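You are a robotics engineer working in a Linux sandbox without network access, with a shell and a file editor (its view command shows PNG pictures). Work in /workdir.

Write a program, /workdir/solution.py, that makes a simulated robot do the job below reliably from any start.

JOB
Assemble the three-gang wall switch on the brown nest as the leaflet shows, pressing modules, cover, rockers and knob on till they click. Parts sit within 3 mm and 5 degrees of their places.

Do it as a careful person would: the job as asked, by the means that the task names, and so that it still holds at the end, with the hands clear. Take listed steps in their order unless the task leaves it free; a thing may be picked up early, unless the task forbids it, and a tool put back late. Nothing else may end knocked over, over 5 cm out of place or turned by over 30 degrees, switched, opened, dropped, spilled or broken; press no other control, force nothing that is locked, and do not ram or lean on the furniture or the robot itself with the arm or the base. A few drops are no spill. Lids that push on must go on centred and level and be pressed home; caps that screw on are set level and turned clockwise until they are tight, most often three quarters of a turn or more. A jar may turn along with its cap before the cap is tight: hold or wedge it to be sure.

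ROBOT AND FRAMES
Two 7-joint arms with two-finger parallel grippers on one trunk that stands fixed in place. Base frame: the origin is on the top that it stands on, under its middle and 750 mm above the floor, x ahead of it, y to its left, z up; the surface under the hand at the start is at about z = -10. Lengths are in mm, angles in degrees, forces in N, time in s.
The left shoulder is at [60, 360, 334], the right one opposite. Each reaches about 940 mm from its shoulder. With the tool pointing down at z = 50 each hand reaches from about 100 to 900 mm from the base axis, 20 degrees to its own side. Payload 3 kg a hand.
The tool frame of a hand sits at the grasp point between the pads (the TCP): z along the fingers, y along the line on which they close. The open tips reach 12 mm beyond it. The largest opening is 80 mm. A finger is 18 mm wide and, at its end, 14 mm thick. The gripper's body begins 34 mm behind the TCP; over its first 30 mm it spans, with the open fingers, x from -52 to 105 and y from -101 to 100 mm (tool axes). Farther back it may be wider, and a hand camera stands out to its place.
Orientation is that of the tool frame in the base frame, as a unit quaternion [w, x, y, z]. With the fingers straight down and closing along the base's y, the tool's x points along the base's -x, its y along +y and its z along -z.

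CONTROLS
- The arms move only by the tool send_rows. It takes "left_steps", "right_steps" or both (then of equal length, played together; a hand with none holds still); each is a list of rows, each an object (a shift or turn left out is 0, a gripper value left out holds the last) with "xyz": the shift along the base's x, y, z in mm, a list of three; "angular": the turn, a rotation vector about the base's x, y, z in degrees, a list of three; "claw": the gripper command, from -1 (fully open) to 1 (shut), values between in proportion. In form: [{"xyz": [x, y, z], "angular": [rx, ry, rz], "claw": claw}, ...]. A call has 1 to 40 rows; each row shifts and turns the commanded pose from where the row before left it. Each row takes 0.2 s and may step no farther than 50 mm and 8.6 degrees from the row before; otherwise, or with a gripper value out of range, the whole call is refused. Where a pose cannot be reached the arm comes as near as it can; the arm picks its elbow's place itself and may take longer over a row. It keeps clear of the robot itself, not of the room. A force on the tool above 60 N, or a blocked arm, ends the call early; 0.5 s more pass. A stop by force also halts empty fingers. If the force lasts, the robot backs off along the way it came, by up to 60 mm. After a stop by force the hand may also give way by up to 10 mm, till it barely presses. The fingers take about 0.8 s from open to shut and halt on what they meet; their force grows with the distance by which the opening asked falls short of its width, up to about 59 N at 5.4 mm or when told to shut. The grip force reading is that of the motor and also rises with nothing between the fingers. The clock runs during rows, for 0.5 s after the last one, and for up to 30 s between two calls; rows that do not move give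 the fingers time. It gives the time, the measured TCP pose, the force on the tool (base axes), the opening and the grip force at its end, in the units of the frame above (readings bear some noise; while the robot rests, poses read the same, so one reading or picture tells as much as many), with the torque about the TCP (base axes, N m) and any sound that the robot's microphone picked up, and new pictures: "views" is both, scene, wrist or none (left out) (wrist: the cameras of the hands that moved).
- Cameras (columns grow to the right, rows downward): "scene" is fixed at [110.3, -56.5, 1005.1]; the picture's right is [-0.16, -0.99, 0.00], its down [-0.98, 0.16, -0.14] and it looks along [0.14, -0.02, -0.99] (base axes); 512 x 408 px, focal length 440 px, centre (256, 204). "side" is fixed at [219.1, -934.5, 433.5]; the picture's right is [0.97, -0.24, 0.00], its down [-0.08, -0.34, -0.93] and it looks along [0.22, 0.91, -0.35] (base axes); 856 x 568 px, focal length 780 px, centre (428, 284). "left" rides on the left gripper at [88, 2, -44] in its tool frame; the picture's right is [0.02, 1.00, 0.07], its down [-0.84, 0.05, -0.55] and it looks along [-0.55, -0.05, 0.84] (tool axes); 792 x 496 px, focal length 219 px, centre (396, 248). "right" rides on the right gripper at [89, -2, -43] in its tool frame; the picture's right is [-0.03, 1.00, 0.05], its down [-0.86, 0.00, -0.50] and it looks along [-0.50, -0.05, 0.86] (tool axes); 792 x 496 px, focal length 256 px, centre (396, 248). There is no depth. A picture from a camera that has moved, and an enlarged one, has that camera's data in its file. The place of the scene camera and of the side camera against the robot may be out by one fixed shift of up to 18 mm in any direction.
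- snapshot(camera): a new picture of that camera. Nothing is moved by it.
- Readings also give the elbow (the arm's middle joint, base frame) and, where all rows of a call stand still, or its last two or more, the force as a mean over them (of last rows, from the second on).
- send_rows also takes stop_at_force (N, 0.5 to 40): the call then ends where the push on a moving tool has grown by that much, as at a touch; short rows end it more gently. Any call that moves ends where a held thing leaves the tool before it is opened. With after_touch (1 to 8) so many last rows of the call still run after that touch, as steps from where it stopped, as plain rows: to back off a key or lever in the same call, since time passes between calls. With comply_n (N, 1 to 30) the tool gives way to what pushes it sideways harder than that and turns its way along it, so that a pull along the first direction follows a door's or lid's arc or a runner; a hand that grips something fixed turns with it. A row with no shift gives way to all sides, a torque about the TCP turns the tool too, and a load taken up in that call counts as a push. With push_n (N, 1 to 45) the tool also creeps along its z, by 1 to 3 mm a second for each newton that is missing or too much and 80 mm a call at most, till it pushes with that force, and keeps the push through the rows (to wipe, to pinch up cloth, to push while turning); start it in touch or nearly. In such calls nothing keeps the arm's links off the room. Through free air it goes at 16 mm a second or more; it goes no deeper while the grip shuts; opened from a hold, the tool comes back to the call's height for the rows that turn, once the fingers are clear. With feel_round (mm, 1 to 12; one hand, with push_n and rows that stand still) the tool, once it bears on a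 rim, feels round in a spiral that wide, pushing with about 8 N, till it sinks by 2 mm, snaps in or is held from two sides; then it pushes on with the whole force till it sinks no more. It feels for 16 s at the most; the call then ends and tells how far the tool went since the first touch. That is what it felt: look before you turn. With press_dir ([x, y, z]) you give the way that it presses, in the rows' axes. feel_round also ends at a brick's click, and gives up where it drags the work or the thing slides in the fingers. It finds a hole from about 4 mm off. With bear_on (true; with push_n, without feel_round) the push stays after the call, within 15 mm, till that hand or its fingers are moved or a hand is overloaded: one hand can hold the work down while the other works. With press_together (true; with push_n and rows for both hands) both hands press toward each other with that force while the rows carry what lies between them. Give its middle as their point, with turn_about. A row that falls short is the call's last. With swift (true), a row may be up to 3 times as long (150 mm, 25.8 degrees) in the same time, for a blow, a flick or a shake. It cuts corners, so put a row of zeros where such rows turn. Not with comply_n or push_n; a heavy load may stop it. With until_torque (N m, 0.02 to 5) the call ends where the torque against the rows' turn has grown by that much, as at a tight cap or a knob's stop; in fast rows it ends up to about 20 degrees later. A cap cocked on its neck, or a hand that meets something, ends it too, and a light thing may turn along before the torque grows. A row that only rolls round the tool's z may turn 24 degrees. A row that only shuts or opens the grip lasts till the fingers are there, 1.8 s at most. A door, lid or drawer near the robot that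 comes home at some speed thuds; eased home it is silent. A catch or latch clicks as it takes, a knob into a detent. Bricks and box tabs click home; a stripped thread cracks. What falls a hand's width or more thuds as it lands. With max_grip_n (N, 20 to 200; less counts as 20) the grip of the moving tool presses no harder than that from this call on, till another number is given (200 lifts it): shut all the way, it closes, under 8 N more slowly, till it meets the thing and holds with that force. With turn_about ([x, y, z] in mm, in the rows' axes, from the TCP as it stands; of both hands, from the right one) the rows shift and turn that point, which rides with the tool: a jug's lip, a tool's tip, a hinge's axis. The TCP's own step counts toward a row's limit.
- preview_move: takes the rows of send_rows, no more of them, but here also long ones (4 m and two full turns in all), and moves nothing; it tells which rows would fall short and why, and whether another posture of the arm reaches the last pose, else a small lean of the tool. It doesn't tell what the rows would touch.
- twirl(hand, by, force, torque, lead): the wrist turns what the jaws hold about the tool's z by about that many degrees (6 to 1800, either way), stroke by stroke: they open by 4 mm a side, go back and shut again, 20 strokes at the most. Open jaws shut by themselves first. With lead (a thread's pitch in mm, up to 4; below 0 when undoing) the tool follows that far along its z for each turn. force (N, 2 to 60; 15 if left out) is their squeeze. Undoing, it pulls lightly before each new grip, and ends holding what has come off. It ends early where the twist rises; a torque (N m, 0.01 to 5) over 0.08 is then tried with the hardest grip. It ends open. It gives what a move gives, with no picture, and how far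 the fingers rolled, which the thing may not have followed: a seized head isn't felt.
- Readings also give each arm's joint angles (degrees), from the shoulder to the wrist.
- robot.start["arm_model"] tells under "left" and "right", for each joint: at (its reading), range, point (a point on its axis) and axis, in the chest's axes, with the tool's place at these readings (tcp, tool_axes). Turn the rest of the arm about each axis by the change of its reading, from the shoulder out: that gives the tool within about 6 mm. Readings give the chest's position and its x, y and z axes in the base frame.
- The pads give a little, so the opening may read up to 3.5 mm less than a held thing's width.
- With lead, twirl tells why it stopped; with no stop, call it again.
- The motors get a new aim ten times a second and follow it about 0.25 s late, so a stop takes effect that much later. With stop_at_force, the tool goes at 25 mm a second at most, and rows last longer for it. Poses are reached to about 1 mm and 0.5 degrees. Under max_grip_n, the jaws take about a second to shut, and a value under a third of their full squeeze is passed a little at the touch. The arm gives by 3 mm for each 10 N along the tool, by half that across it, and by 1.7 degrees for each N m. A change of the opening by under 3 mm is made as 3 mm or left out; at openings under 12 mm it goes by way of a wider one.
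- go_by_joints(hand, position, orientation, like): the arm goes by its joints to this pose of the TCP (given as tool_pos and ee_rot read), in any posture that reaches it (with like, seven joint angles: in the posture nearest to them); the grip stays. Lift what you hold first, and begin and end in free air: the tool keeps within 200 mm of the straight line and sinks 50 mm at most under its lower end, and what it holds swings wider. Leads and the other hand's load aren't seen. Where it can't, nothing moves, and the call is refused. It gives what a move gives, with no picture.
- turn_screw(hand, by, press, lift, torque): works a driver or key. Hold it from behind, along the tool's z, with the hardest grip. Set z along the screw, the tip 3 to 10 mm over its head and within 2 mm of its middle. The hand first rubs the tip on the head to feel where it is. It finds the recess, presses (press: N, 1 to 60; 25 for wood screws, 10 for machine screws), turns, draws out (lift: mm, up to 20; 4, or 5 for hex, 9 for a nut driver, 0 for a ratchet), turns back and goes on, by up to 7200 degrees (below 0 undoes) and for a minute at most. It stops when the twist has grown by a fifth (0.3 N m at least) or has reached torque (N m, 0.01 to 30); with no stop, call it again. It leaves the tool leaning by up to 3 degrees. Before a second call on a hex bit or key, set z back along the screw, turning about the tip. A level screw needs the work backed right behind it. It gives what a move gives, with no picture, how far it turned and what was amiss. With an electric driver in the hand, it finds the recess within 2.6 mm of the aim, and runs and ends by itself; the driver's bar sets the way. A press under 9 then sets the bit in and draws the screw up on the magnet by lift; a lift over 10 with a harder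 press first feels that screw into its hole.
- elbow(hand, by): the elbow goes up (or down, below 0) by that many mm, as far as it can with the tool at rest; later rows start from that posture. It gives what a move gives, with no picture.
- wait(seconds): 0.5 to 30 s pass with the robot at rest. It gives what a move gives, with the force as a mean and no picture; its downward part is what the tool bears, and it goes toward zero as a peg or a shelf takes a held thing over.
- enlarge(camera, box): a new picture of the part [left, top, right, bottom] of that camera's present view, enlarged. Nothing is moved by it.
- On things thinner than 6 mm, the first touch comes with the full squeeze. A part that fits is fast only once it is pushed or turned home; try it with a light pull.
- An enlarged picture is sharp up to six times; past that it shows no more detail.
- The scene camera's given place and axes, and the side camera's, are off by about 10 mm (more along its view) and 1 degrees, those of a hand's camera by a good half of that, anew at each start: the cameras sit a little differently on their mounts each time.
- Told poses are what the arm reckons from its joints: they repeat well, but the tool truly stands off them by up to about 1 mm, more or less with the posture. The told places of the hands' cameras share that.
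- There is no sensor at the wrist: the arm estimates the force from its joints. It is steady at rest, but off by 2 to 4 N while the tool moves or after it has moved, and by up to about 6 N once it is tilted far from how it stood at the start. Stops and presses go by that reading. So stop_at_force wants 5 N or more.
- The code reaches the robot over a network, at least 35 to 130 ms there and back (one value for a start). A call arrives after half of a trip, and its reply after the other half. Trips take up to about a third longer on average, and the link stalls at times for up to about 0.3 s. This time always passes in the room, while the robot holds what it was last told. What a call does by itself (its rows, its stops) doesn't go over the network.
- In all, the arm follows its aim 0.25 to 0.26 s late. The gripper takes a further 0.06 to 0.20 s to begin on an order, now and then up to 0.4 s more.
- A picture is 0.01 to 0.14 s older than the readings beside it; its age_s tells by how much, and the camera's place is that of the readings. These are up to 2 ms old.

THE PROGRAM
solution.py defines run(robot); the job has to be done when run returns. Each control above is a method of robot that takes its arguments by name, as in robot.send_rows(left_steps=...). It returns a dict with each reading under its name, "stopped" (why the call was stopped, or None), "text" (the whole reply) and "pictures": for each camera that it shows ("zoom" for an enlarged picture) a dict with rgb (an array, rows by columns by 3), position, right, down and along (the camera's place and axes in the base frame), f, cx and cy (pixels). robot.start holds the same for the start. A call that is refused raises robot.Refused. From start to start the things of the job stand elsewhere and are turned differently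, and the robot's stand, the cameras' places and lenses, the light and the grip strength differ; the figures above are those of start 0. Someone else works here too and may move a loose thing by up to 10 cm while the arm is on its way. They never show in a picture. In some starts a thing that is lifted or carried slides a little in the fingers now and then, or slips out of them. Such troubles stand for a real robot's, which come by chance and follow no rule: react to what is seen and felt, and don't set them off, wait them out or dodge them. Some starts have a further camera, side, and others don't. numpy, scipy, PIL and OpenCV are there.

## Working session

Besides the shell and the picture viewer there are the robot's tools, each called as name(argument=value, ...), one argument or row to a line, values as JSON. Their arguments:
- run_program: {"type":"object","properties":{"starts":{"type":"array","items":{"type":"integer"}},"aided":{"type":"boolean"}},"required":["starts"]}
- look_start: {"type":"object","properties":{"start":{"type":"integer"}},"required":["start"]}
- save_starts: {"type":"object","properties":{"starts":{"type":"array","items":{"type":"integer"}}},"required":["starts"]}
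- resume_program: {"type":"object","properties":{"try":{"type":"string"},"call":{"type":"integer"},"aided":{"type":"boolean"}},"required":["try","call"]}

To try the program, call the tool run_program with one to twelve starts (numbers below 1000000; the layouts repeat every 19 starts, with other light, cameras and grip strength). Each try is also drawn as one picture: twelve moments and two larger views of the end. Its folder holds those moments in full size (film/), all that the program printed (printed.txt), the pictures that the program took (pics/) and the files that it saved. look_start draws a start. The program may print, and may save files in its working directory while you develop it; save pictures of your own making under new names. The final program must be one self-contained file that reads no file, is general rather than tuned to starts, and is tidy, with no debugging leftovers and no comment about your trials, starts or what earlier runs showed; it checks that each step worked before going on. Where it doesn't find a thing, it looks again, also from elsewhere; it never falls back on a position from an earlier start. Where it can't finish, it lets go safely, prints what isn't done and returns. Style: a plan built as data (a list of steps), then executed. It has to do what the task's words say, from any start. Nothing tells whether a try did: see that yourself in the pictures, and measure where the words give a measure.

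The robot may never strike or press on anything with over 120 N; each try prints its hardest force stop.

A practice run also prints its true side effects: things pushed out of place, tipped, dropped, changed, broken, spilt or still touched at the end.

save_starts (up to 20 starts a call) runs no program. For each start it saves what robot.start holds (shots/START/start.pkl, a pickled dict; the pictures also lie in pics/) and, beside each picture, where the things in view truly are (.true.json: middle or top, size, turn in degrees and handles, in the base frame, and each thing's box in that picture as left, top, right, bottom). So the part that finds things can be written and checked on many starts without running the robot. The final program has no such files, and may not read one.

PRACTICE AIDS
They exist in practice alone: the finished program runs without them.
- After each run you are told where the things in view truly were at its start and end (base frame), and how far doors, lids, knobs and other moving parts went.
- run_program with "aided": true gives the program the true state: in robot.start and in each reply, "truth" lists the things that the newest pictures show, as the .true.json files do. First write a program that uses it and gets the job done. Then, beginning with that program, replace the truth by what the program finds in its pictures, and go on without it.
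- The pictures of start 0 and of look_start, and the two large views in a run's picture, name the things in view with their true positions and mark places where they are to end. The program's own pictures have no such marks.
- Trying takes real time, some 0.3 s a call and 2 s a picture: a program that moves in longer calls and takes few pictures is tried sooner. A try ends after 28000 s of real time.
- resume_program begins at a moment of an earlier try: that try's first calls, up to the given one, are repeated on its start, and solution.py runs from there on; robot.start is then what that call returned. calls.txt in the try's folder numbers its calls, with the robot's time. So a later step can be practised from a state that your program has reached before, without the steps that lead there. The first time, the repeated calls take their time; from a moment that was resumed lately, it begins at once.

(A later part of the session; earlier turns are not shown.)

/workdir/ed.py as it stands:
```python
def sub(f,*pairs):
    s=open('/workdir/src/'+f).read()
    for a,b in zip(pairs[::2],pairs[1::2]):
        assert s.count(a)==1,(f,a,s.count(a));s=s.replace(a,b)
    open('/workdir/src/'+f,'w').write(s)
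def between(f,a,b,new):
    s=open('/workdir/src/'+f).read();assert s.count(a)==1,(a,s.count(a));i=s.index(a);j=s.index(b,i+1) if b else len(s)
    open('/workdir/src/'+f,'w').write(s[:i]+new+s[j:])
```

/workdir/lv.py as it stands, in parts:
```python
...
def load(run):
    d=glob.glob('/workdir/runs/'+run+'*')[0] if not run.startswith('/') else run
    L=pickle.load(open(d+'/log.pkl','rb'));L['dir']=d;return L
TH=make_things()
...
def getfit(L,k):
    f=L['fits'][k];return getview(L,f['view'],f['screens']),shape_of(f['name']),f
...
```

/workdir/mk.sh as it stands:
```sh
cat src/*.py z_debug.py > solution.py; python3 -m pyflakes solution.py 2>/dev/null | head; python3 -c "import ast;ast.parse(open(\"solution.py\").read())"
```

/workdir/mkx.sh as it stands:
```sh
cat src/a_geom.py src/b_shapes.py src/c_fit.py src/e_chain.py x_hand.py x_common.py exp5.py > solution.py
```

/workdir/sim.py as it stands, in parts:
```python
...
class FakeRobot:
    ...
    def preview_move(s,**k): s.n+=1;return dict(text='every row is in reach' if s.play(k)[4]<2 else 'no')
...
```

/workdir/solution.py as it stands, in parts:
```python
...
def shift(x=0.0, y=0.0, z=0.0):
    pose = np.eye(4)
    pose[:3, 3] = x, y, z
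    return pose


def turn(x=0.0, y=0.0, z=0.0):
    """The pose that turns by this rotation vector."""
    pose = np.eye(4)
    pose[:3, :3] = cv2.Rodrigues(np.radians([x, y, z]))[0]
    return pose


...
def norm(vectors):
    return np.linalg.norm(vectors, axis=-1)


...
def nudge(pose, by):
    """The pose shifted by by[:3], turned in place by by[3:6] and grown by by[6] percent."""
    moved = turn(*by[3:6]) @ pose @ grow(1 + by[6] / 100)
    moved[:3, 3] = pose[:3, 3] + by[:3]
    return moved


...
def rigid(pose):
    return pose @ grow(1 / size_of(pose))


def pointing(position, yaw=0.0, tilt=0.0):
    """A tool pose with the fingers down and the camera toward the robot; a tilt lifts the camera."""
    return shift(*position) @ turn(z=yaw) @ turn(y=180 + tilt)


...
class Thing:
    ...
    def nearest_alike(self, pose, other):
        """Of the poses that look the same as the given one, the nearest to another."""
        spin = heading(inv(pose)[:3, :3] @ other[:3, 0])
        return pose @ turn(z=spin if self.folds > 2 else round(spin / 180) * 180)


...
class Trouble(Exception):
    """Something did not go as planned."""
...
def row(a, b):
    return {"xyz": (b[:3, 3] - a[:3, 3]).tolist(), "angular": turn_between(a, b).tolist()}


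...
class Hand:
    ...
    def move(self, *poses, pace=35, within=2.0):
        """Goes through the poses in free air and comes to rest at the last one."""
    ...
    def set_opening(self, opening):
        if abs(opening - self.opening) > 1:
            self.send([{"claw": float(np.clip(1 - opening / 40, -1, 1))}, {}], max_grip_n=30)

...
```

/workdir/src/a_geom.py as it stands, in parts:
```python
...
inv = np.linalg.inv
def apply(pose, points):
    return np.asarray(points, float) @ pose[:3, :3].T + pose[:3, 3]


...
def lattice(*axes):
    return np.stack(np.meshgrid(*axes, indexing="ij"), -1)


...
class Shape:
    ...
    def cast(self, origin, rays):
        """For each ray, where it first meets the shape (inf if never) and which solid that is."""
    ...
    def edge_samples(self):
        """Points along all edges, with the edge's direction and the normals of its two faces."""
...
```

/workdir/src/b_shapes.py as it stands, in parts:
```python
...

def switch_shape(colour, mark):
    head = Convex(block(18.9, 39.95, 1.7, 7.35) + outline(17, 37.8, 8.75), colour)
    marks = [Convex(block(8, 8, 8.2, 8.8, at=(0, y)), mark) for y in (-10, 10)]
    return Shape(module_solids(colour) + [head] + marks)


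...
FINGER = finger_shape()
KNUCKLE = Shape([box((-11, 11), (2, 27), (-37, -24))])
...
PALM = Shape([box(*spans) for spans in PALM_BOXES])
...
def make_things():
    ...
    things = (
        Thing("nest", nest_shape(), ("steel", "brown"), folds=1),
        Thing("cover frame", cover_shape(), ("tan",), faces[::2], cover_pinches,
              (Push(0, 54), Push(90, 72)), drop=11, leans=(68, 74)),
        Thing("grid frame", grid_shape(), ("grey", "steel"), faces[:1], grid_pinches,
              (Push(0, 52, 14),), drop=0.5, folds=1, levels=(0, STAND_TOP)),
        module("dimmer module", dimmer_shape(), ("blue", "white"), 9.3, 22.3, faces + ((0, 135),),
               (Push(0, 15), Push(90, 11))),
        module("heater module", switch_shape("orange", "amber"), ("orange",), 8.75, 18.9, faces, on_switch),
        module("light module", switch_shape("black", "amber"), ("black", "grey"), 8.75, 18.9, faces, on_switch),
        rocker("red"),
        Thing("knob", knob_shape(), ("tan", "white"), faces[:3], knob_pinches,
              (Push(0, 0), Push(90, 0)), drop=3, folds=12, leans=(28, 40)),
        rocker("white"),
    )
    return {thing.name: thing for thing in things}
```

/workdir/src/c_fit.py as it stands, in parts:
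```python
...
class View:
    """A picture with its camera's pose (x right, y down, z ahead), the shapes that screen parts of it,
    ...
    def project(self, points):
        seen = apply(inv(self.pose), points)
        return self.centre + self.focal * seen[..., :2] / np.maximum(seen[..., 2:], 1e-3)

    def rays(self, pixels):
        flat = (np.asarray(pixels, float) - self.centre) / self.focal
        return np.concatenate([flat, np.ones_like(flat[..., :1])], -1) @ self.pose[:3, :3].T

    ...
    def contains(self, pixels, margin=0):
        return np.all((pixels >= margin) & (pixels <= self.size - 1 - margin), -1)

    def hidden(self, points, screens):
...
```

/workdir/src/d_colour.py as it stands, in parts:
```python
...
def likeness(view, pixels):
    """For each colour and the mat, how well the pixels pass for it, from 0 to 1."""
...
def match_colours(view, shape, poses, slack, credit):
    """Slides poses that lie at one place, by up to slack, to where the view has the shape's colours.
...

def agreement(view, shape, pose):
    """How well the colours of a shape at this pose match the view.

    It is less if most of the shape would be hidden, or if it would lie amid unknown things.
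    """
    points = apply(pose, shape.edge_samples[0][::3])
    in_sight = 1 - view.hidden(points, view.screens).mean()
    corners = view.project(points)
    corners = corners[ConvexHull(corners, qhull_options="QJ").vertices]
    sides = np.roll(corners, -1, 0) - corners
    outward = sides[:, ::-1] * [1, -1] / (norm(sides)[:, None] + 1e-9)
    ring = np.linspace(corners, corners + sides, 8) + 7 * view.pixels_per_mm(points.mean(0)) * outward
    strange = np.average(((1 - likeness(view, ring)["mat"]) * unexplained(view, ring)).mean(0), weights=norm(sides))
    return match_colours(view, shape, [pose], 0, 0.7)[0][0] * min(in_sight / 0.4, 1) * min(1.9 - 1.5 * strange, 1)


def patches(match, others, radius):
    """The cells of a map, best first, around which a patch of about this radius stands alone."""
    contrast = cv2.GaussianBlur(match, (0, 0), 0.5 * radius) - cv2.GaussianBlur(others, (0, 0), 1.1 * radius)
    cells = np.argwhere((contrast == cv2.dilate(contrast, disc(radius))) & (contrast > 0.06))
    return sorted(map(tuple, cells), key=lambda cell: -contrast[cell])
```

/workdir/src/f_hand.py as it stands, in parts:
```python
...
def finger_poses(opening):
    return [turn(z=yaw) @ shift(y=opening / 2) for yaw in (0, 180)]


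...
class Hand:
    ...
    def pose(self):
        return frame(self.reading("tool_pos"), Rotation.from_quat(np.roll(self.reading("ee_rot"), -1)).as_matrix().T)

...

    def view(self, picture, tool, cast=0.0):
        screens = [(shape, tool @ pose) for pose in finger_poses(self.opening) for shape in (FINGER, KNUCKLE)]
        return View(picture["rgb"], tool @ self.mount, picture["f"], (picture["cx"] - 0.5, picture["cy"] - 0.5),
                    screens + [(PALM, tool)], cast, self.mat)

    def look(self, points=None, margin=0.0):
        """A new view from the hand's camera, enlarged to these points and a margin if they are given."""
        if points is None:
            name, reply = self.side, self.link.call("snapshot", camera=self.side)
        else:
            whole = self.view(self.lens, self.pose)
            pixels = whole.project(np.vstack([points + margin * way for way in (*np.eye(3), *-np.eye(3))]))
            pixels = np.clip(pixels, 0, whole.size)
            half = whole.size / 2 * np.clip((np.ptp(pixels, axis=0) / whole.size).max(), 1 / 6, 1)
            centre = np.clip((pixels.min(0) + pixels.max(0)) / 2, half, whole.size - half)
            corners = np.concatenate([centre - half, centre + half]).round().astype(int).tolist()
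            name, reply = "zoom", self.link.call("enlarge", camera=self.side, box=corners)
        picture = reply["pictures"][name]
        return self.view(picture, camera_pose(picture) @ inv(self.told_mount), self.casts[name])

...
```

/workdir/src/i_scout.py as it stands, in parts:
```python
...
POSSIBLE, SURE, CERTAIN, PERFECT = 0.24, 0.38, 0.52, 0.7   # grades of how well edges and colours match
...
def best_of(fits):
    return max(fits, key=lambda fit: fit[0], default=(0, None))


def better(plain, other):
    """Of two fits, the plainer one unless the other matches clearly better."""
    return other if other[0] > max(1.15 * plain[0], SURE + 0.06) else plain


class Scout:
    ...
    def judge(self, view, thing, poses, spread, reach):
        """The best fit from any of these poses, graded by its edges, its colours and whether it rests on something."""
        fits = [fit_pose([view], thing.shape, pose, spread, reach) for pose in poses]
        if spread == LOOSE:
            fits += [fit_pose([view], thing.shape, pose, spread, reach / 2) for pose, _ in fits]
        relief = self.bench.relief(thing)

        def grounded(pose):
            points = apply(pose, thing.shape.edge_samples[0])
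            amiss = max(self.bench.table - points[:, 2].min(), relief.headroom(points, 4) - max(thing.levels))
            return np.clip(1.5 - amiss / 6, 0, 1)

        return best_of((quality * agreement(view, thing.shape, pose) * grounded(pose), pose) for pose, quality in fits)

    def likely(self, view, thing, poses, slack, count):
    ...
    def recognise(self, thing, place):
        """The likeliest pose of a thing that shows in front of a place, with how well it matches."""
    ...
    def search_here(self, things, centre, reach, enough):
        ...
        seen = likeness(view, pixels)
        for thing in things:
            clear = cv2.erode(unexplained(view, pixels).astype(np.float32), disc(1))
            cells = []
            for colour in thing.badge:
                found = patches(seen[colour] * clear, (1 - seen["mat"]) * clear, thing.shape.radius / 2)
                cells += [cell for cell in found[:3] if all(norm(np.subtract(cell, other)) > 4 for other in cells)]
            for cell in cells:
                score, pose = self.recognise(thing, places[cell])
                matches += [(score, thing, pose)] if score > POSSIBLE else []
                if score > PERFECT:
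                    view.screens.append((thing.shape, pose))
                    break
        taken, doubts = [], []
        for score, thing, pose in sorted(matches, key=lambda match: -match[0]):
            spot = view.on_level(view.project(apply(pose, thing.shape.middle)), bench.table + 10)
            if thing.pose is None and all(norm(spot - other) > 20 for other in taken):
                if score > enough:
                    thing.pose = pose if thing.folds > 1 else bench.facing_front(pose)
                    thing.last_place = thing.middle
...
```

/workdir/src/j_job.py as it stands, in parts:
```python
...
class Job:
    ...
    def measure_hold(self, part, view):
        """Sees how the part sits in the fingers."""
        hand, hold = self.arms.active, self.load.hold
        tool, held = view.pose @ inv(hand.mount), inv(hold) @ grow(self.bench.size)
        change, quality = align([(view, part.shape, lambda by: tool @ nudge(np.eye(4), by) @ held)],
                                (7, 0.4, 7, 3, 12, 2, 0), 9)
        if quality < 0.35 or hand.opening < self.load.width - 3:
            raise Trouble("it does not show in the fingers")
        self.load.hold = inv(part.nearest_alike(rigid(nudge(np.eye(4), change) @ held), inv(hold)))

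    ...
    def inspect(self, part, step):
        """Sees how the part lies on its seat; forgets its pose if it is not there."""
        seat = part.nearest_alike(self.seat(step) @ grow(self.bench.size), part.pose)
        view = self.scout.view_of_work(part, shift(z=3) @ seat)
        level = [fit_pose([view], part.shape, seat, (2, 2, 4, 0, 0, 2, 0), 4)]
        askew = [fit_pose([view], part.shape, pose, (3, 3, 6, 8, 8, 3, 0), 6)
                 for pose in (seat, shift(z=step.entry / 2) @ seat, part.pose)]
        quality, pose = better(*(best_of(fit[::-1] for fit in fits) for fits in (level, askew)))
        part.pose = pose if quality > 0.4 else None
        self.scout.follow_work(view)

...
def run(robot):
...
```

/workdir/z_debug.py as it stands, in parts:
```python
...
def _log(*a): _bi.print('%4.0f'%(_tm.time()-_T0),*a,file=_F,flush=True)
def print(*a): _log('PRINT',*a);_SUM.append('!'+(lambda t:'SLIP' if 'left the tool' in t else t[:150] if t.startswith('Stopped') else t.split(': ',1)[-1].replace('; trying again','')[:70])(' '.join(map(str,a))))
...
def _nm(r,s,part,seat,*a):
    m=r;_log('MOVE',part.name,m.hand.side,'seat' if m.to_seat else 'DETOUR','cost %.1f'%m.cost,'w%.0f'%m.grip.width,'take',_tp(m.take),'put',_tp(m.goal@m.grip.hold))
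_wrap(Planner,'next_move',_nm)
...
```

View /workdir/v/l.png

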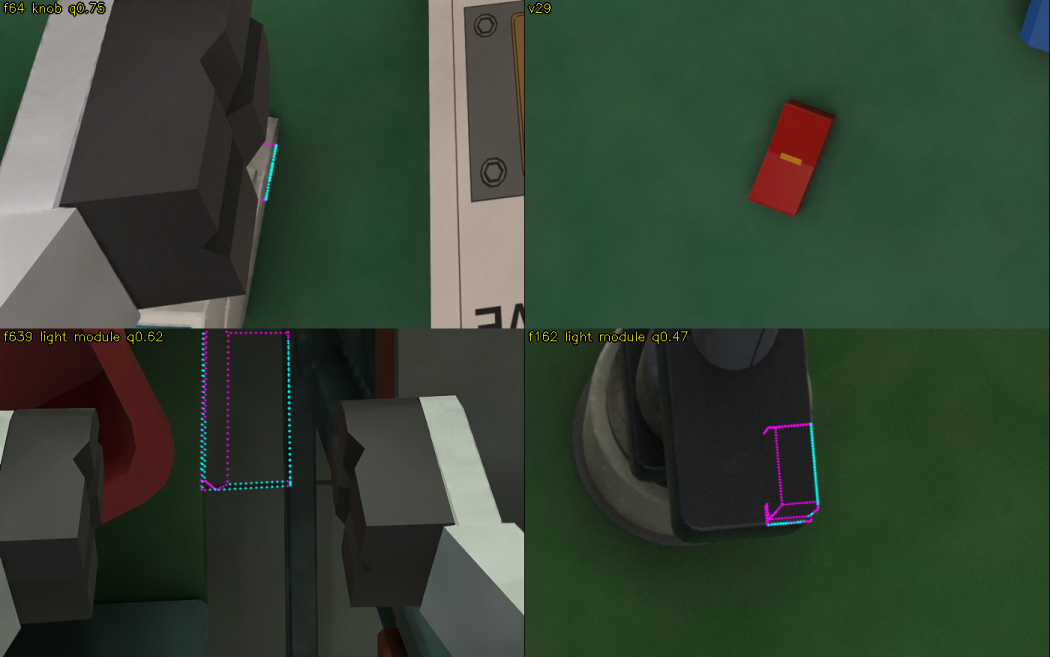

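```bash
cd /workdir && cat > e1.py <<'E'
from ed import *
between('d_colour.py',"def agreement(","def patches(",'''def agreement(view, shape, pose):
    """How well the colours of a shape at this pose match the view; less if most of it would be hidden."""
    in_sight = 1 - view.hidden(apply(pose, shape.edge_samples[0][::3]), view.screens).mean()
    return match_colours(view, shape, [pose], 0, 0.7)[0][0] * min(in_sight / 0.4, 1)


''')
sub('i_scout.py','''                score, pose = self.recognise(thing, places[cell])
''','''                score, pose = self.recognise(thing, places[cell])
                if score > SURE and view.hidden(apply(pose, thing.shape.points), self.arms.active.screens()).any():
                    score = SURE
''')
between('f_hand.py',"    def view(self, picture","    def look(",'''    def screens(self):
        fingers = [(shape, self.pose @ pose) for pose in finger_poses(self.opening) for shape in (FINGER, KNUCKLE)]
        return [*fingers, (PALM, self.pose)]

    def view(self, picture, tool, cast=0.0):
        return View(picture["rgb"], tool @ self.mount, picture["f"], (picture["cx"] - 0.5, picture["cy"] - 0.5),
                    self.screens(), cast, self.mat)

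''')
E
python3 e1.py; sh mk.sh; python3 -c "import solution"
```

```text
(no output)
```

run_program(
  starts=[6,9,10,11,12,13],
  aided=true,
)

```text
start 6: the program ran to its end; ended at 731 s after 613 calls; force stops 0; side effects: none; picture: runs/036_start6/film.png
truly, at the start (base frame, mm): grid frame middle [207.0, 181.0, 5.0], turned -84.0 degrees; light switch module middle [180.0, -111.0, 1.0], turned -88.0 degrees; dimmer module middle [394.0, -204.0, 1.0], turned -23.0 degrees; heater switch module middle [249.0, -358.0, 1.0], turned 154.0 degrees; cover frame middle [356.0, 150.0, -4.0], turned -169.0 degrees; white rocker middle [307.0, -266.0, -5.0], turned 148.0 degrees; red rocker middle [79.0, -187.0, -5.0], turned 9.0 degrees; dimmer knob middle [172.0, 18.0, -3.0], turned -74.0 degrees; boxed wall switch middle [602.0, -418.0, 85.0], turned -112.0 degrees; switch leaflet middle [557.0, -55.0, 125.0], turned -93.0 degrees; boxed wall switch middle [604.0, -419.0, 47.0], turned -115.0 degrees; switch bench bin middle [606.0, 342.0, 20.0], turned -100.0 degrees; boxed wall switch middle [606.0, -420.0, 9.0], turned -118.0 degrees
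truly, at the end (base frame, mm): grid frame middle [274.0, 4.0, 26.0], turned -90.0 degrees; light switch module middle [274.0, 26.0, 24.0], turned 90.0 degrees; dimmer module middle [274.0, 4.0, 30.0], turned 90.0 degrees; heater switch module middle [274.0, -19.0, 24.0], turned -90.0 degrees; cover frame middle [274.0, 4.0, 30.0], turned -90.0 degrees; white rocker middle [274.0, 26.0, 38.0], turned 90.0 degrees; red rocker middle [274.0, -19.0, 38.0], turned 90.0 degrees; dimmer knob middle [274.0, 3.0, 46.0], turned -132.0 degrees
ldh wkr table -10.1 size 0.990 grid:R dimm:R snap9 heat:R snap15 ligh:R snap12 cove:R snap24 noswing red :R~ red :R NOCLICK snap11 whit:R snap25 knob:R snap43 | 668 s

start 9: the program ran to its end; ended at 640 s after 584 calls; force stops 0; side effects: none; picture: runs/036_start9/film.png
truly, at the start (base frame, mm): grid frame middle [270.0, 188.0, 9.0], turned -84.0 degrees; light switch module middle [134.0, -180.0, 5.0], turned 86.0 degrees; dimmer module middle [312.0, -180.0, 5.0], turned 7.0 degrees; heater switch module middle [502.0, -274.0, 5.0], turned -20.0 degrees; cover frame middle [388.0, 194.0, 0.0], turned -44.0 degrees; white rocker middle [281.0, -294.0, -1.0], turned 62.0 degrees; red rocker middle [270.0, 2.0, -1.0], turned 164.0 degrees; dimmer knob middle [375.0, -79.0, 1.0], turned 3.0 degrees; boxed wall switch middle [688.0, -254.0, 91.0], turned -87.0 degrees; switch leaflet middle [649.0, 56.0, 117.0], turned -81.0 degrees; boxed wall switch middle [690.0, -254.0, 52.0], turned -90.0 degrees; switch bench bin middle [582.0, 433.0, 24.0], turned -29.0 degrees; boxed wall switch middle [692.0, -254.0, 14.0], turned -93.0 degrees
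truly, at the end (base frame, mm): grid frame middle [349.0, 26.0, 30.0], turned -83.0 degrees; light switch module middle [346.0, 48.0, 28.0], turned 97.0 degrees; dimmer module middle [349.0, 26.0, 33.0], turned 97.0 degrees; heater switch module middle [352.0, 4.0, 28.0], turned -83.0 degrees; cover frame middle [349.0, 26.0, 34.0], turned -83.0 degrees; white rocker middle [346.0, 48.0, 41.0], turned 97.0 degrees; red rocker middle [352.0, 4.0, 41.0], turned 97.0 degrees; dimmer knob middle [349.0, 26.0, 49.0], turned -20.0 degrees
ldh wkr table -5.3 size 0.969 grid:R dimm:R snap23 heat:R snap24 ligh:L~ ligh:L snap23 cove:L snap38 red :L snap4 whit:L snap3 knob:L snap21 | 593 s

start 10: the program ran to its end; ended at 960 s after 751 calls; force stops 0; side effects: ms red is still touched; picture: runs/036_start10/film.png
truly, at the start (base frame, mm): grid frame middle [261.0, 87.0, 8.0], turned -92.0 degrees; heater switch module middle [406.0, -258.0, 4.0], turned -28.0 degrees; dimmer module middle [288.0, -179.0, 4.0], turned 41.0 degrees; light switch module middle [241.0, -71.0, 4.0], turned 96.0 degrees; cover frame middle [168.0, 20.0, -1.0], turned -130.0 degrees; white rocker middle [366.0, -421.0, -2.0], turned 62.0 degrees; red rocker middle [290.0, -350.0, -2.0], turned -8.0 degrees; dimmer knob middle [121.0, -151.0, 0.0], turned -142.0 degrees; switch leaflet middle [568.0, -142.0, 132.0], turned -96.0 degrees; boxed wall switch middle [642.0, -512.0, 90.0], turned -148.0 degrees; boxed wall switch middle [643.0, -514.0, 51.0], turned -151.0 degrees; boxed wall switch middle [644.0, -515.0, 13.0], turned -154.0 degrees
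truly, at the end (base frame, mm): grid frame middle [313.0, -85.0, 29.0], turned -93.0 degrees; heater switch module middle [315.0, -63.0, 27.0], turned 87.0 degrees; dimmer module middle [313.0, -86.0, 32.0], turned 87.0 degrees; light switch module middle [313.0, -107.0, 27.0], turned -93.0 degrees; cover frame middle [313.0, -85.0, 33.0], turned -93.0 degrees; white rocker middle [366.0, -421.0, -2.0], turned 62.0 degrees; red rocker middle [250.0, -620.0, 367.0], turned 135.0 degrees; dimmer knob middle [121.0, -151.0, 0.0], turned -142.0 degrees
hdl wkr table -6.6 size 0.959 grid:R dimm:R snap16 ligh:R~ !it is not where it was !the fingers met somethingx3 !it is not where it was ligh:R snap14 heat:R snap22 cove:R snap13 red :R !SLIP red :R~ red :R !SLIP red :R NOCLICKx3 !no hand can take it from where it seems to lie !Stopped because the red rocker was not found. Not fitted: red rocker, knob, white rocker. | 931 s

start 11: the program ran to its end; ended at 1627 s after 1559 calls; force stops 0; side effects: none; picture: runs/036_start11/film.png
truly, at the start (base frame, mm): grid frame middle [231.0, 128.0, 8.0], turned -88.0 degrees; light switch module middle [348.0, -168.0, 4.0], turned -149.0 degrees; dimmer module middle [192.0, 41.0, 4.0], turned -65.0 degrees; heater switch module middle [345.0, -238.0, 4.0], turned -163.0 degrees; cover frame middle [366.0, 255.0, -1.0], turned -101.0 degrees; white rocker middle [183.0, -370.0, -2.0], turned -64.0 degrees; red rocker middle [202.0, -101.0, -2.0], turned -30.0 degrees; dimmer knob middle [161.0, -174.0, 0.0], turned -42.0 degrees; switch leaflet middle [575.0, -65.0, 120.0], turned -68.0 degrees; switch bench bin middle [510.0, 385.0, 23.0], turned -124.0 degrees; boxed wall switch middle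 [625.0, -351.0, 95.0], turned -85.0 degrees; boxed wall switch middle [627.0, -351.0, 55.0], turned -88.0 degrees; boxed wall switch middle [629.0, -351.0, 14.0], turned -91.0 degrees; switch bench bin middle [523.0, 605.0, 23.0], turned -112.0 degrees
truly, at the end (base frame, mm): grid frame middle [305.0, -28.0, 29.0], turned -84.0 degrees; light switch module middle [303.0, -6.0, 27.0], turned 96.0 degrees; dimmer module middle [305.0, -28.0, 32.0], turned 96.0 degrees; heater switch module middle [308.0, -50.0, 27.0], turned 96.0 degrees; cover frame middle [305.0, -28.0, 33.0], turned -84.0 degrees; white rocker middle [183.0, -370.0, -2.0], turned -64.0 degrees; red rocker middle [308.0, -50.0, 40.0], turned -84.0 degrees; dimmer knob middle [161.0, -174.0, 0.0], turned -42.0 degrees
ldh wkr table -6.2 size 0.968 grid:R dimm:R snap10 heat:R snap13 ligh:R~ ligh:R snap12 cove:R snap12 red :R snap20 noswing nogo noswingx2 nogo !no hand can take it from where it seems to lie noswingx2 nogo noswingx2 nogox2 !no hand can take it from where it seems to lie noswing nogo noswingx2 nogo !no hand can take it from where it seems to lie noswingx2 nogox2 !no hand can take it from where it seems to lie noswing nogo noswingx2 nogo !no hand can take it from where it seems to lie noswing nogo noswingx2 nogo !no hand can take it from where it seems to lie noswing nogo noswingx2 nogo !no hand can take it from where it seems to lie noswing nogo noswingx2 nogo !no hand can take it from where it seems to lie noswingx2 nogox2 !no hand can take it from where it seems to lie noswing nogo noswingx2 nogo !no hand can take it from where it seems to lie noswing nogo noswingx2 nogo !no hand can ta | 980 s

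start 12: the program ran to its end; ended at 594 s after 532 calls; force stops 0; side effects: none; picture: runs/036_start12/film.png
truly, at the start (base frame, mm): grid frame middle [312.0, 143.0, 11.0], turned -87.0 degrees; light switch module middle [268.0, -245.0, 7.0], turned -146.0 degrees; dimmer module middle [387.0, -261.0, 7.0], turned -38.0 degrees; heater switch module middle [443.0, -171.0, 7.0], turned 106.0 degrees; cover frame middle [471.0, 226.0, 2.0], turned -130.0 degrees; white rocker middle [298.0, 57.0, 1.0], turned -93.0 degrees; red rocker middle [332.0, -341.0, 1.0], turned 174.0 degrees; dimmer knob middle [454.0, 89.0, 3.0], turned 5.0 degrees; boxed wall switch middle [620.0, -396.0, 86.0], turned -95.0 degrees; boxed wall switch middle [622.0, -397.0, 50.0], turned -98.0 degrees; switch leaflet middle [652.0, -57.0, 136.0], turned -92.0 degrees; boxed wall switch middle [624.0, -397.0, 15.0], turned -101.0 degrees; switch bench bin middle [707.0, 286.0, 27.0], turned -80.0 degrees
truly, at the end (base frame, mm): grid frame middle [366.0, -37.0, 31.0], turned -95.0 degrees; light switch module middle [368.0, -16.0, 29.0], turned 86.0 degrees; dimmer module middle [366.0, -37.0, 34.0], turned 85.0 degrees; heater switch module middle [364.0, -59.0, 29.0], turned -95.0 degrees; cover frame middle [366.0, -37.0, 34.0], turned -95.0 degrees; white rocker middle [368.0, -16.0, 42.0], turned -94.0 degrees; red rocker middle [364.0, -59.0, 42.0], turned 85.0 degrees; dimmer knob middle [366.0, -37.0, 49.0], turned 50.0 degrees
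ldh wkr table -3.2 size 0.927 !it is not where it was grid:R dimm:R snap16 heat:R snap13 !it is not where it was ligh:R snap18 cove:R snap6 red :R snap14 whit:R snap37 knob:R snap13 | 546 s

start 13: the program ran to its end; ended at 564 s after 515 calls; force stops 1, the hardest at 60 N; side effects: none; picture: runs/036_start13/film.png
truly, at the start (base frame, mm): grid frame middle [286.0, 156.0, 10.0], turned -90.0 degrees; light switch module middle [372.0, -311.0, 6.0], turned -39.0 degrees; dimmer module middle [240.0, -113.0, 7.0], turned 46.0 degrees; heater switch module middle [149.0, 141.0, 6.0], turned -162.0 degrees; cover frame middle [427.0, 142.0, 1.0], turned -102.0 degrees; white rocker middle [397.0, -178.0, 0.0], turned 108.0 degrees; red rocker middle [184.0, -13.0, 0.0], turned -34.0 degrees; dimmer knob middle [249.0, -264.0, 3.0], turned 102.0 degrees; boxed wall switch middle [646.0, -346.0, 86.0], turned -72.0 degrees; switch bench bin middle [590.0, 381.0, 26.0], turned -109.0 degrees; boxed wall switch middle [647.0, -345.0, 50.0], turned -75.0 degrees; switch leaflet middle [639.0, 44.0, 119.0], turned -94.0 degrees; boxed wall switch middle [649.0, -345.0, 14.0], turned -78.0 degrees; switch bench bin middle [647.0, 585.0, 26.0], turned -77.0 degrees; strip leaflet middle [939.0, 17.0, 119.0], turned 100.0 degrees
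truly, at the end (base frame, mm): grid frame middle [345.0, -14.0, 31.0], turned -90.0 degrees; light switch module middle [345.0, 8.0, 29.0], turned 91.0 degrees; dimmer module middle [345.0, -14.0, 35.0], turned 90.0 degrees; heater switch module middle [345.0, -37.0, 29.0], turned -90.0 degrees; cover frame middle [345.0, -14.0, 35.0], turned -90.0 degrees; white rocker middle [345.0, 8.0, 43.0], turned 91.0 degrees; red rocker middle [345.0, -37.0, 43.0], turned -90.0 degrees; dimmer knob middle [345.0, -15.0, 51.0], turned 139.0 degrees
ldh wkr table -3.9 size 0.976 grid:R dimm:R snap30 heat:R snap30 ligh:R snap34 cove:R snap2 red :R snap16 whit:R snap8 knob:L snap2 | 563 s
```

```bash
cd /workdir && sed -E 's/ +/ /g; s/, /,/g' runs/036_start10/debug.txt > /tmp/d; grep -B3 ORDER /tmp/d | cut -c1-100 | head -6; sed -n '/DONE cover/,$p' /tmp/d | grep -E "MOVE|PRINT|judge|red rocker q" | sed 's/red rocker//; s/judge //' | cut -c1-125 | head -44
```

```text
 28 fit#5 v11 leaflet q0.64 [ 1.4 17.6 0. 0. 0. -0. 3.1]
 28 fit#6 v11 leaflet q0.80 [-0.1 0.3 0. 0. 0. -0. 4.2]
 28 fit#7 v11 leaflet q0.80 [-0.1 0.3 0. 0. 0. -0. -2.6]
 30 ORDER ('heater module','dimmer module','light module')
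 31 ORDER ('white rocker','knob','red rocker')
 489 MOVE  right seat cost 1.7 w46 take [ 289.1 -350.8 6.2] yaw-188 tilt0 put [ 312.9 -107.3 49.4] yaw88 tilt0
 490 <genexpr>  v79 0.89 fit#279 q0.91 [ 289.7 -350.9 -6.1] yaw-8.0 tilt0.1 d [ 0.7 -0.1 0.4]
 490 <genexpr>  v79 0.89 fit#281 q0.91 [ 289.8 -350.9 -6.1] yaw-7.9 tilt0.1 d [ 0. -0. 0.]
 497 PRINT : stopped (right hand): the held thing left the tool; the commanded pose is now the measured one; trying again
 503 recognise  v81 0.89 fit#282 q0.91 [ 399.6 -261.8 -6.5] yaw81.2 tilt0.0 d [ 0.1 -0.7 0.2]
 507 MOVE  right DETOUR cost 2.8 w22 take [ 399.6 -261.8 6.3] yaw-9 tilt0 put [317. 173. 6.2] yaw-0 tilt0
 508 <genexpr>  v82 0.86 fit#285 q0.88 [ 399.8 -261.2 -6.2] yaw81.2 tilt0.3 d [0.2 0.7 0.3]
 509 <genexpr>  v82 0.87 fit#287 q0.89 [ 399.6 -261.2 -6. ] yaw81.2 tilt0.6 d [-0. 0. 0.]
 522 fit#288 v83  q0.81 [-0.6 0. 0.6 -0.2 0.1 0. 0. ]
 529 MOVE  right seat cost 0.6 w46 take [318. 172.6 6.2] yaw90 tilt0 put [ 312.9 -107.3 49.4] yaw88 tilt0
 531 <genexpr>  v84 0.89 fit#289 q0.91 [317.5 172.1 -6.5] yaw89.9 tilt0.2 d [-0.5 -0.4 0.1]
 531 <genexpr>  v84 0.89 fit#291 q0.91 [317.5 172.1 -6.5] yaw89.9 tilt0.3 d [-0. -0. 0.]
 536 PRINT : stopped (right hand): the held thing left the tool; the commanded pose is now the measured one; trying again
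 544 recognise  v86 0.87 fit#293 q0.91 [315.2 147.7 -6.4] yaw63.5 tilt0.0 d [-0.1 -0.3 0.2]
 548 MOVE  right seat cost 0.7 w46 take [315.2 147.7 6.4] yaw64 tilt0 put [ 312.9 -107.3 49.4] yaw88 tilt0
 549 <genexpr>  v87 0.56 fit#295 q0.66 [314.7 147.4 -6. ] yaw63.5 tilt0.1 d [-0.5 -0.4 0.4]
 549 <genexpr>  v87 0.57
 560 fit#298 v88  q0.46 [-0. 0. -0.2 0.3 -2.2 0.2 0. ]
 562 fit#300 v89  q0.54 [ 0.2 -0. 0.2 -0. 1.6 -0.3 0. ]
 565 fit#302 v90  q0.48 [-0.8 -0. -0.1 -0.1 2.6 0. 0. ]
 568 fit#304 v91  q0.55 [ 0.8 0. 0.2 0.1 -2.6 -0.2 0. ]
 570 fit#306 v92  q0.43 [-2.1 -0.2 -0.1 -0.7 0.3 0.1 0. ]
 584 fit#308 v93  q0.47 [ 0.3 -0.9 3.5 0. 0. 0.2 0. ]
 584 fit#309 v93  q0.49 [ 0.3 -1.9 3.4 -6.9 -2. 0.7 0. ]
 584 fit#310 v93  q0.59 [ 0.2 -2.6 0.6 -3.1 0.3 -0. 0. ]
 584 fit#311 v93  q0.59 [-0.3 -2.8 -0.8 -3. -0. 0. 0. ]
 600 fit#313 v94  q0.50 [ 0.4 1.3 -3.5 0. 0. -0.4 0. ]
 600 fit#314 v94  q0.47 [-0.4 0.7 -1.2 -3.1 4.4 -0.5 0. ]
 600 fit#315 v94  q0.57 [ 0.3 -1.9 -6.2 -1. -0.6 0.1 0. ]
 600 fit#316 v94  q0.56 [-0.1 0.4 -6.9 1.9 -0.9 -0. 0. ]
 622 fit#318 v95  q0.57 [-0.8 0.5 -4.2 0. 0. -0.2 0. ]
 622 fit#319 v95  q0.56 [-0.9 -0.2 -3.8 8. 0.3 0.3 0. ]
 622 fit#320 v95  q0.49 [-0.5 5.8 -6.7 -2.8 0.1 0.1 0. ]
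 622 fit#321 v95  q0.57 [-1. -0.5 -0.3 0.8 -0.1 0.2 0. ]
 642 fit#323 v96  q0.57 [ 0.3 0.3 -4.2 0. 0. 0.1 0. ]
 642 fit#324 v96  q0.56 [ 0.3 -0.3 -3.9 7.2 -0.3 0.1 0. ]
 642 fit#325 v96  q0.41 [ 0.6 5.1 -6.8 -5.4 -0.1 -0.1 0. ]
 642 fit#326 v96  q0.57 [ 0.1 -0.6 -0.2 0.4 -0.2 -0. 0. ]
 642 PRINT : no hand can take it from where it seems to lie; trying again
 651 recognise  v98 0.29 fit#335 q0.40 [301. -20.3 4.1] yaw-79.9 tilt87.0 d [ 1.8 -3.8 -0.1]
 654 recognise  v98 0.32 fit#362 q0.39 [306.6 -22. 17.3] yaw-68.3 tilt138.0 d [ 0.1 -0.6 1.4]
 661 recognise  v100 0.25 fit#365 q0.33 [308.8 21.1 -6.6] yaw84.2 tilt0.0 d [-2.5 0.2 0. ]
 664 recognise  v100 0.22
 668 recognise  v101 0.34 fit#401 q0.42 [380.7 6. -6.8] yaw75.5 tilt0.0 d [-0.2 -1.5 -0.1]
```

```bash
cd /workdir && python3 lv.py 036_start10 v11 v12 v13 f295 f298 v93 v94 v96 v98
```

```text
(no output)
```

View /workdir/v/l.png

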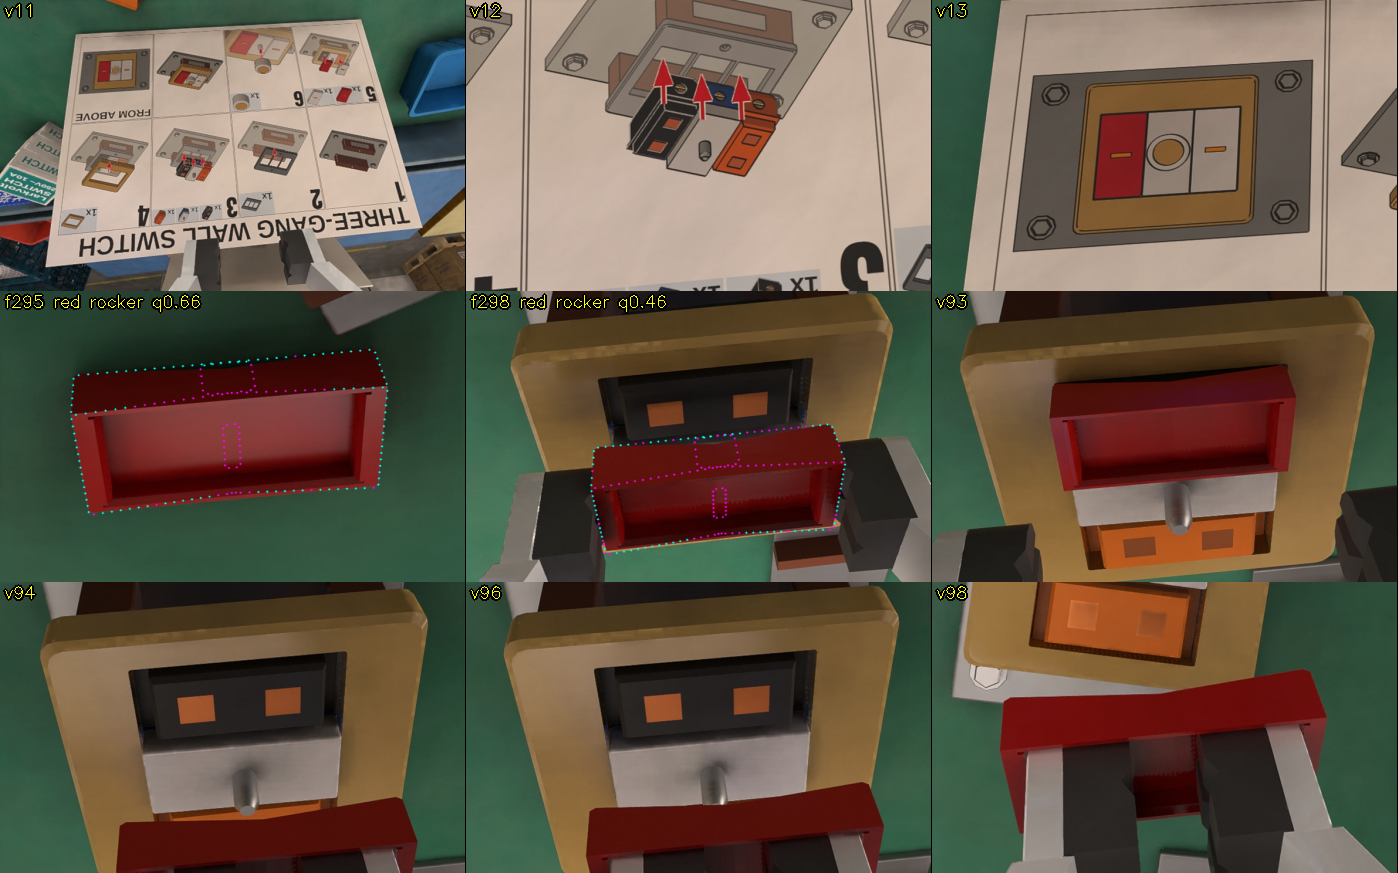

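```bash
cd /workdir && cat > e1.py <<'E'
from ed import *
sub('d_colour.py','''def patches(''','''def colours_fit(view, shape, pose):
    """Whether the view has the shape's colours where nothing hides it, even on small amber marks."""
    corners, camera = view.project(apply(pose, shape.points)), view.pose[:3, 3]
    pixels = lattice(*np.linspace(corners.min(0), corners.max(0), 70).T).reshape(-1, 2)
    depths, solids = shape.cast(apply(inv(pose), camera), view.rays(pixels) @ inv(pose)[:3, :3].T)
    shown = np.isfinite(depths) & view.contains(pixels)
    others = [screen for screen in view.screens if screen[0] is not shape]
    shown[shown] = ~view.hidden(camera + view.rays(pixels[shown]) * depths[shown, None], others)
    seen, colours = likeness(view, pixels[shown]), np.array([solid.colour for solid in shape.solids])[solids[shown]]
    fits = np.array([seen[colour][index] > 0.1 for index, colour in enumerate(colours)])
    marks = fits[colours == "amber"]
    return (fits.mean() if len(fits) else 0), len(marks), marks.mean() if len(marks) else 1


def patches(''')
sub('b_shapes.py',"def switch_shape(colour, mark):","def switch_shape(colour):","at=(0, y)), mark)",'at=(0, y)), "orange")','switch_shape("orange", "amber")','switch_shape("orange")','switch_shape("black", "amber")','switch_shape("black")')
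E
python3 e1.py; sh mk.sh; cat > t3.py <<'E'
from lv import *
import re,collections
def one(run):
    L=load(run);txt=open(L['dir']+'/debug.txt').read();out=[];seen=set()
    for line in txt.splitlines():
        m=re.search(r'fit#(\d+)',line)
        if not m: continue
        k=int(m.group(1));f=L['fits'][k]
        if f['name'] not in TH or f['name']=='nest' or f['q']<.4 or f['spread']==(3,3,2,0,0,2,0) or (f['view'],f['name']) in seen: continue
        j=re.search(r'v\d+ (\d\.\d+) fit',line)
        if j and float(j.group(1))<.38: continue
        seen.add((f['view'],f['name']));V,sh,f=getfit(L,k);out.append((f['name'],run[2:3]+run[9:],k,*colours_fit(V,sh,f['pose'])))
    return out
if __name__=='__main__':
    from multiprocessing import Pool
    R=sum(Pool(2).map(one,[os.path.basename(d) for d in sorted(glob.glob('runs/03[356]_*'))]),[])
    for n in TH:
        r=sorted([x for x in R if x[0]==n],key=lambda x:x[3])
        if r: print(n,len(r),' '.join('%s#%d:%.2f'%x[1:4] for x in r[:7]))
    r=sorted([x for x in R if x[4]>0],key=lambda x:x[5]);print(len(r),' '.join('%s%s#%d:%d/%.2f'%(x[0][0],x[1],x[2],x[4],x[5]) for x in r[:26]))
E
sed -i '1s/^/import os\n/' t3.py; OMP_NUM_THREADS=1 python3 t3.py
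```

```text
cover frame 117 58#183:0.94 610#269:0.95 612#177:0.96 613#176:0.96 58#181:0.96 38#223:0.97 33#205:0.97
grid frame 90 33#130:0.92 31#96:0.95 36#96:0.96 33#128:0.96 610#111:0.96 31#94:0.97 38#90:0.97
dimmer module 108 34#37:0.85 55#30:0.88 35#40:0.88 69#26:0.88 36#16:0.94 66#16:0.94 31#106:0.95
heater module 101 36#141:0.00 31#127:0.87 612#125:0.88 33#175:0.92 69#220:0.93 36#134:0.94 36#132:0.95
light module 107 34#179:0.70 34#91:0.74 31#145:0.76 610#70:0.81 69#71:0.82 610#138:0.83 66#44:0.84
red rocker 85 610#323:0.01 610#318:0.02 610#313:0.02 612#194:0.76 66#183:0.76 611#181:0.83 611#186:0.83
knob 55 612#226:0.80 612#224:0.81 31#218:0.81 31#216:0.83 33#256:0.84 33#258:0.84 69#300:0.85
white rocker 83 31#68:0.88 34#278:0.91 34#76:0.96 31#208:0.97 611#61:0.97 611#306:0.98 66#211:0.98
166 w31#68:70/0.00 r610#293:70/0.00 r610#295:56/0.00 r610#298:47/0.00 r610#300:47/0.00 r610#302:46/0.00 r610#304:47/0.00 r610#306:47/0.00 r610#308:55/0.00 r610#313:57/0.00 r610#433:84/0.00 r610#1111:85/0.00 w31#201:23/0.78 r611#177:67/0.82 r34#266:57/0.82 w31#199:23/0.83 r34#264:58/0.83 w36#60:52/0.85 r33#220:54/0.87 w612#63:65/0.89 w31#53:60/0.90 w612#216:70/0.90 w34#76:44/0.93 r34#61:45/0.93 w33#235:47/0.94 r33#215:65/0.94
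```

```bash
cd /workdir && sed -E 's/ +/ /g; s/, /,/g' runs/036_start11/debug.txt | sed -n '/DONE red/,/PRINT/p' | grep -v REFUSED | cut -c1-160 | tail -22; grep -h preview runs/036_start11/debug.txt | cut -c6-330 | sort | uniq | head -3
```

```text
 430 NOSWING right [ 53 6 -2 157 1 18 -45] [ 56 -17 -29 127 38 -24 -16] [ -7 20 22 159 157 -32 13]
 430 NOGO right [ 183.3 -369.5 9.3] yaw-154 tilt-27
 431 go_b r 0 t465 [385.8,-386.3,85.7] F [0.0,0.1,-0.2] w 14.0 q [ -4 9 16 154 124 -10 15] 
 432 go_b r 0 t466 [511.0,-345.2,164.0] F [-1.3,-0.3,0.4] w 14.0 q [-12 0 20 151 89 12 22] 
 433 go_b r 0 t469 [490.6,-324.5,294.1] F [-0.3,0.0,1.0] w 14.0 q [-22 -20 22 145 26 54 33] 
 433 go_b r 0 t470 [407.7,-512.1,342.2] F [0.5,-0.7,-0.4] w 14.0 q [-40 -32 12 147 14 64 11] 
 434 go_b r 0 t471 [250.5,-620.3,380.1] F [1.3,0.7,0.3] w 14.0 q [-56 -43 2 150 1 73 -10] 
 434 send r 2 t472 [250.5,-620.3,380.0] F [1.3,0.8,0.2] w 14.0 
 435 go_b l 0 t475 [445.7,454.4,396.5] F [1.3,0.9,-2.2] w 29.7 q [ -5 -28 0 137 -20 74 3] 
 436 go_b l 0 t476 [494.9,296.7,378.5] F [1.0,1.3,-0.8] w 29.7 q [ 5 -18 11 131 -21 74 0] 
 436 go_b l 0 t477 [474.3,116.6,347.7] F [1.5,1.4,-0.5] w 29.7 q [ 15 -7 23 124 -23 73 -2] 
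 437 go_b l 0 t478 [459.3,-39.2,273.1] F [1.7,1.3,-0.8] w 29.7 q [ 22 11 29 114 -22 66 -20] 
 437 go_b l 0 t480 [392.1,-181.6,194.3] F [-0.3,0.6,-0.3] w 29.7 q [ 30 30 33 102 -21 58 -38] 
 438 go_b l 0 t481 [292.0,-293.6,119.5] F [0.9,-0.5,-0.2] w 29.7 q [ 37 48 38 92 -20 50 -57] 
 439 go_b l 0 t482 [264.3,-315.7,101.8] F [1.9,-0.5,-0.4] w 29.7 q [ 38 53 40 89 -20 48 -61] 
 439 go_b l 0 t483 [250.4,-326.6,92.6] F [2.1,-0.7,-0.4] w 29.7 q [ 39 55 41 88 -20 46 -63] 
 439 NOSWING left [-26 -47 -23 150 -17 76 8] [ 18 -7 21 125 -23 73 -1] [ 43 67 44 81 -20 42 -75]
 440 send l 6 t485 [251.9,-326.7,173.0] F [1.1,-0.5,-0.2] w 29.7 
 440 NOSWING left [ 36 48 45 88 -18 53 -63] [ 41 62 46 83 -19 44 -74]
 440 NOGO left [ 183.3 -369.5 9.3] yaw-154 tilt-27
 440 LOGERR next_move AttributeError("'NoneType' object has no attribute 'hand'")
 440 PRINT white rocker: no hand can take it from where it seems to lie; trying again
  preview right hand would fall short: row 1, 2, 3 (row 1: the arm would meet the robot's body; short by 4.0 mm and 0.0 degrees; no clear posture reaches the last pose from here; it does with the tool turned by [12.0, 6.0, -7.0] degrees about the base axes)
  preview right hand would fall short: row 1, 2, 3 (row 1: the arm would meet the robot's body; short by 6.0 mm and 0.0 degrees; no clear posture reaches the last pose from here; it does with the tool turned by [12.0, 6.0, -7.0] degrees about the base axes)
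  preview right hand would fall short: row 1, 2, 3 (row 1: the arm would meet the robot's body; short by 7.0 mm and 0.0 degrees; no clear posture reaches the last pose from here; it does with the tool turned by [12.0, 6.0, -7.0] degrees about the base axes)
```

```bash
cd /workdir && cat > e1.py <<'E'
from ed import *
sub('d_colour.py',"    return (fits.mean() if len(fits) else 0), len(marks), marks.mean() if len(marks) else 1","    return fits.sum() > 0.45 * len(fits) and (len(marks) < 15 or marks.mean() > 0.25)")
sub('i_scout.py','''        return best_of((quality * agreement(view, thing.shape, pose) * grounded(pose), pose) for pose, quality in fits)''','''        return best_of((quality * agreement(view, thing.shape, pose) * grounded(pose), pose)
                       for pose, quality in fits if colours_fit(view, thing.shape, pose))''')
sub('j_job.py','''        if quality < 0.35 or hand.opening < self.load.width - 3:
            raise Trouble("it does not show in the fingers")
        self.load.hold = inv(part.nearest_alike(rigid(nudge(np.eye(4), change) @ held), inv(hold)))''','''        held = nudge(np.eye(4), change) @ held
        if quality < 0.35 or hand.opening < self.load.width - 3 or not colours_fit(view, part.shape, tool @ held):
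            raise Trouble("it does not show in the fingers")
        self.load.hold = inv(part.nearest_alike(rigid(held), inv(hold)))''',
'''        quality, pose = better(*(best_of(fit[::-1] for fit in fits) for fits in (level, askew)))''','''        quality, pose = better(*(best_of(fit[::-1] for fit in fits if colours_fit(view, part.shape, fit[0]))
                                 for fits in (level, askew)))''')
s=open('z_debug.py').read().replace("    m=r;_log('MOVE'","    m=r\n    if m: _log('MOVE'");open('z_debug.py','w').write(s)
E
python3 e1.py; cat > exp9_tail.py <<'E'

import re
def run(robot):
    job=Job(robot);a=job.arms;F=open('o.txt','w');why={}
    for hand in a.hands: hand.move(shift(-30, 0, 390 - hand.pose[2, 3]) @ hand.pose, within=5);hand.set_opening(28)
    def probe(h,phi,z,rel,lean):
        u=np.array([np.cos(np.radians(phi)),np.sin(np.radians(phi)),0]);B=np.array([60,-360,z])
        R=turn(*(lean*np.cross([0,0,1],u)))@pointing((0,0,0),phi+rel)
        P=[h.pose,shift(*(B+400*u+[0,0,150]))@R]+[shift(*(B+r*u))@R for r in [400,340]+list(range(300,60,-8))]
        t=robot.preview_move(**{h.side+'_steps':[row(p,q) for p,q in zip(P,P[1:])]})['text']
        m=re.search(r'\(row (\d+): ([^;]*);',t)
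        if not m: return 'ok'
        return '%d%s'%(norm(P[int(m.group(1))][:2,3]-B[:2]),why.setdefault(m.group(2),'abcdefghijklmn'[len(why)]))
    for h,o in((a.left,a.right),(a.right,a.left)):
        o.move(o.parking,within=5);h.move(pointing((420,-100 if h is a.left else -300,400)),within=5)
        for phi in(-20,0,45,90):
            for z in(8,90):
                print(h.side,phi,z,'|'.join(' '.join(probe(h,phi,z,rel,lean) for lean in ls) for rel,ls in((0,(0,24,48)),(179,(0,24)),(90,(0,20)),(-90,(0,20)))),file=F,flush=True)
    print(why,file=F,flush=True)
E
cat src/*.py exp9_tail.py > solution.py
```

```text
(no output)
```

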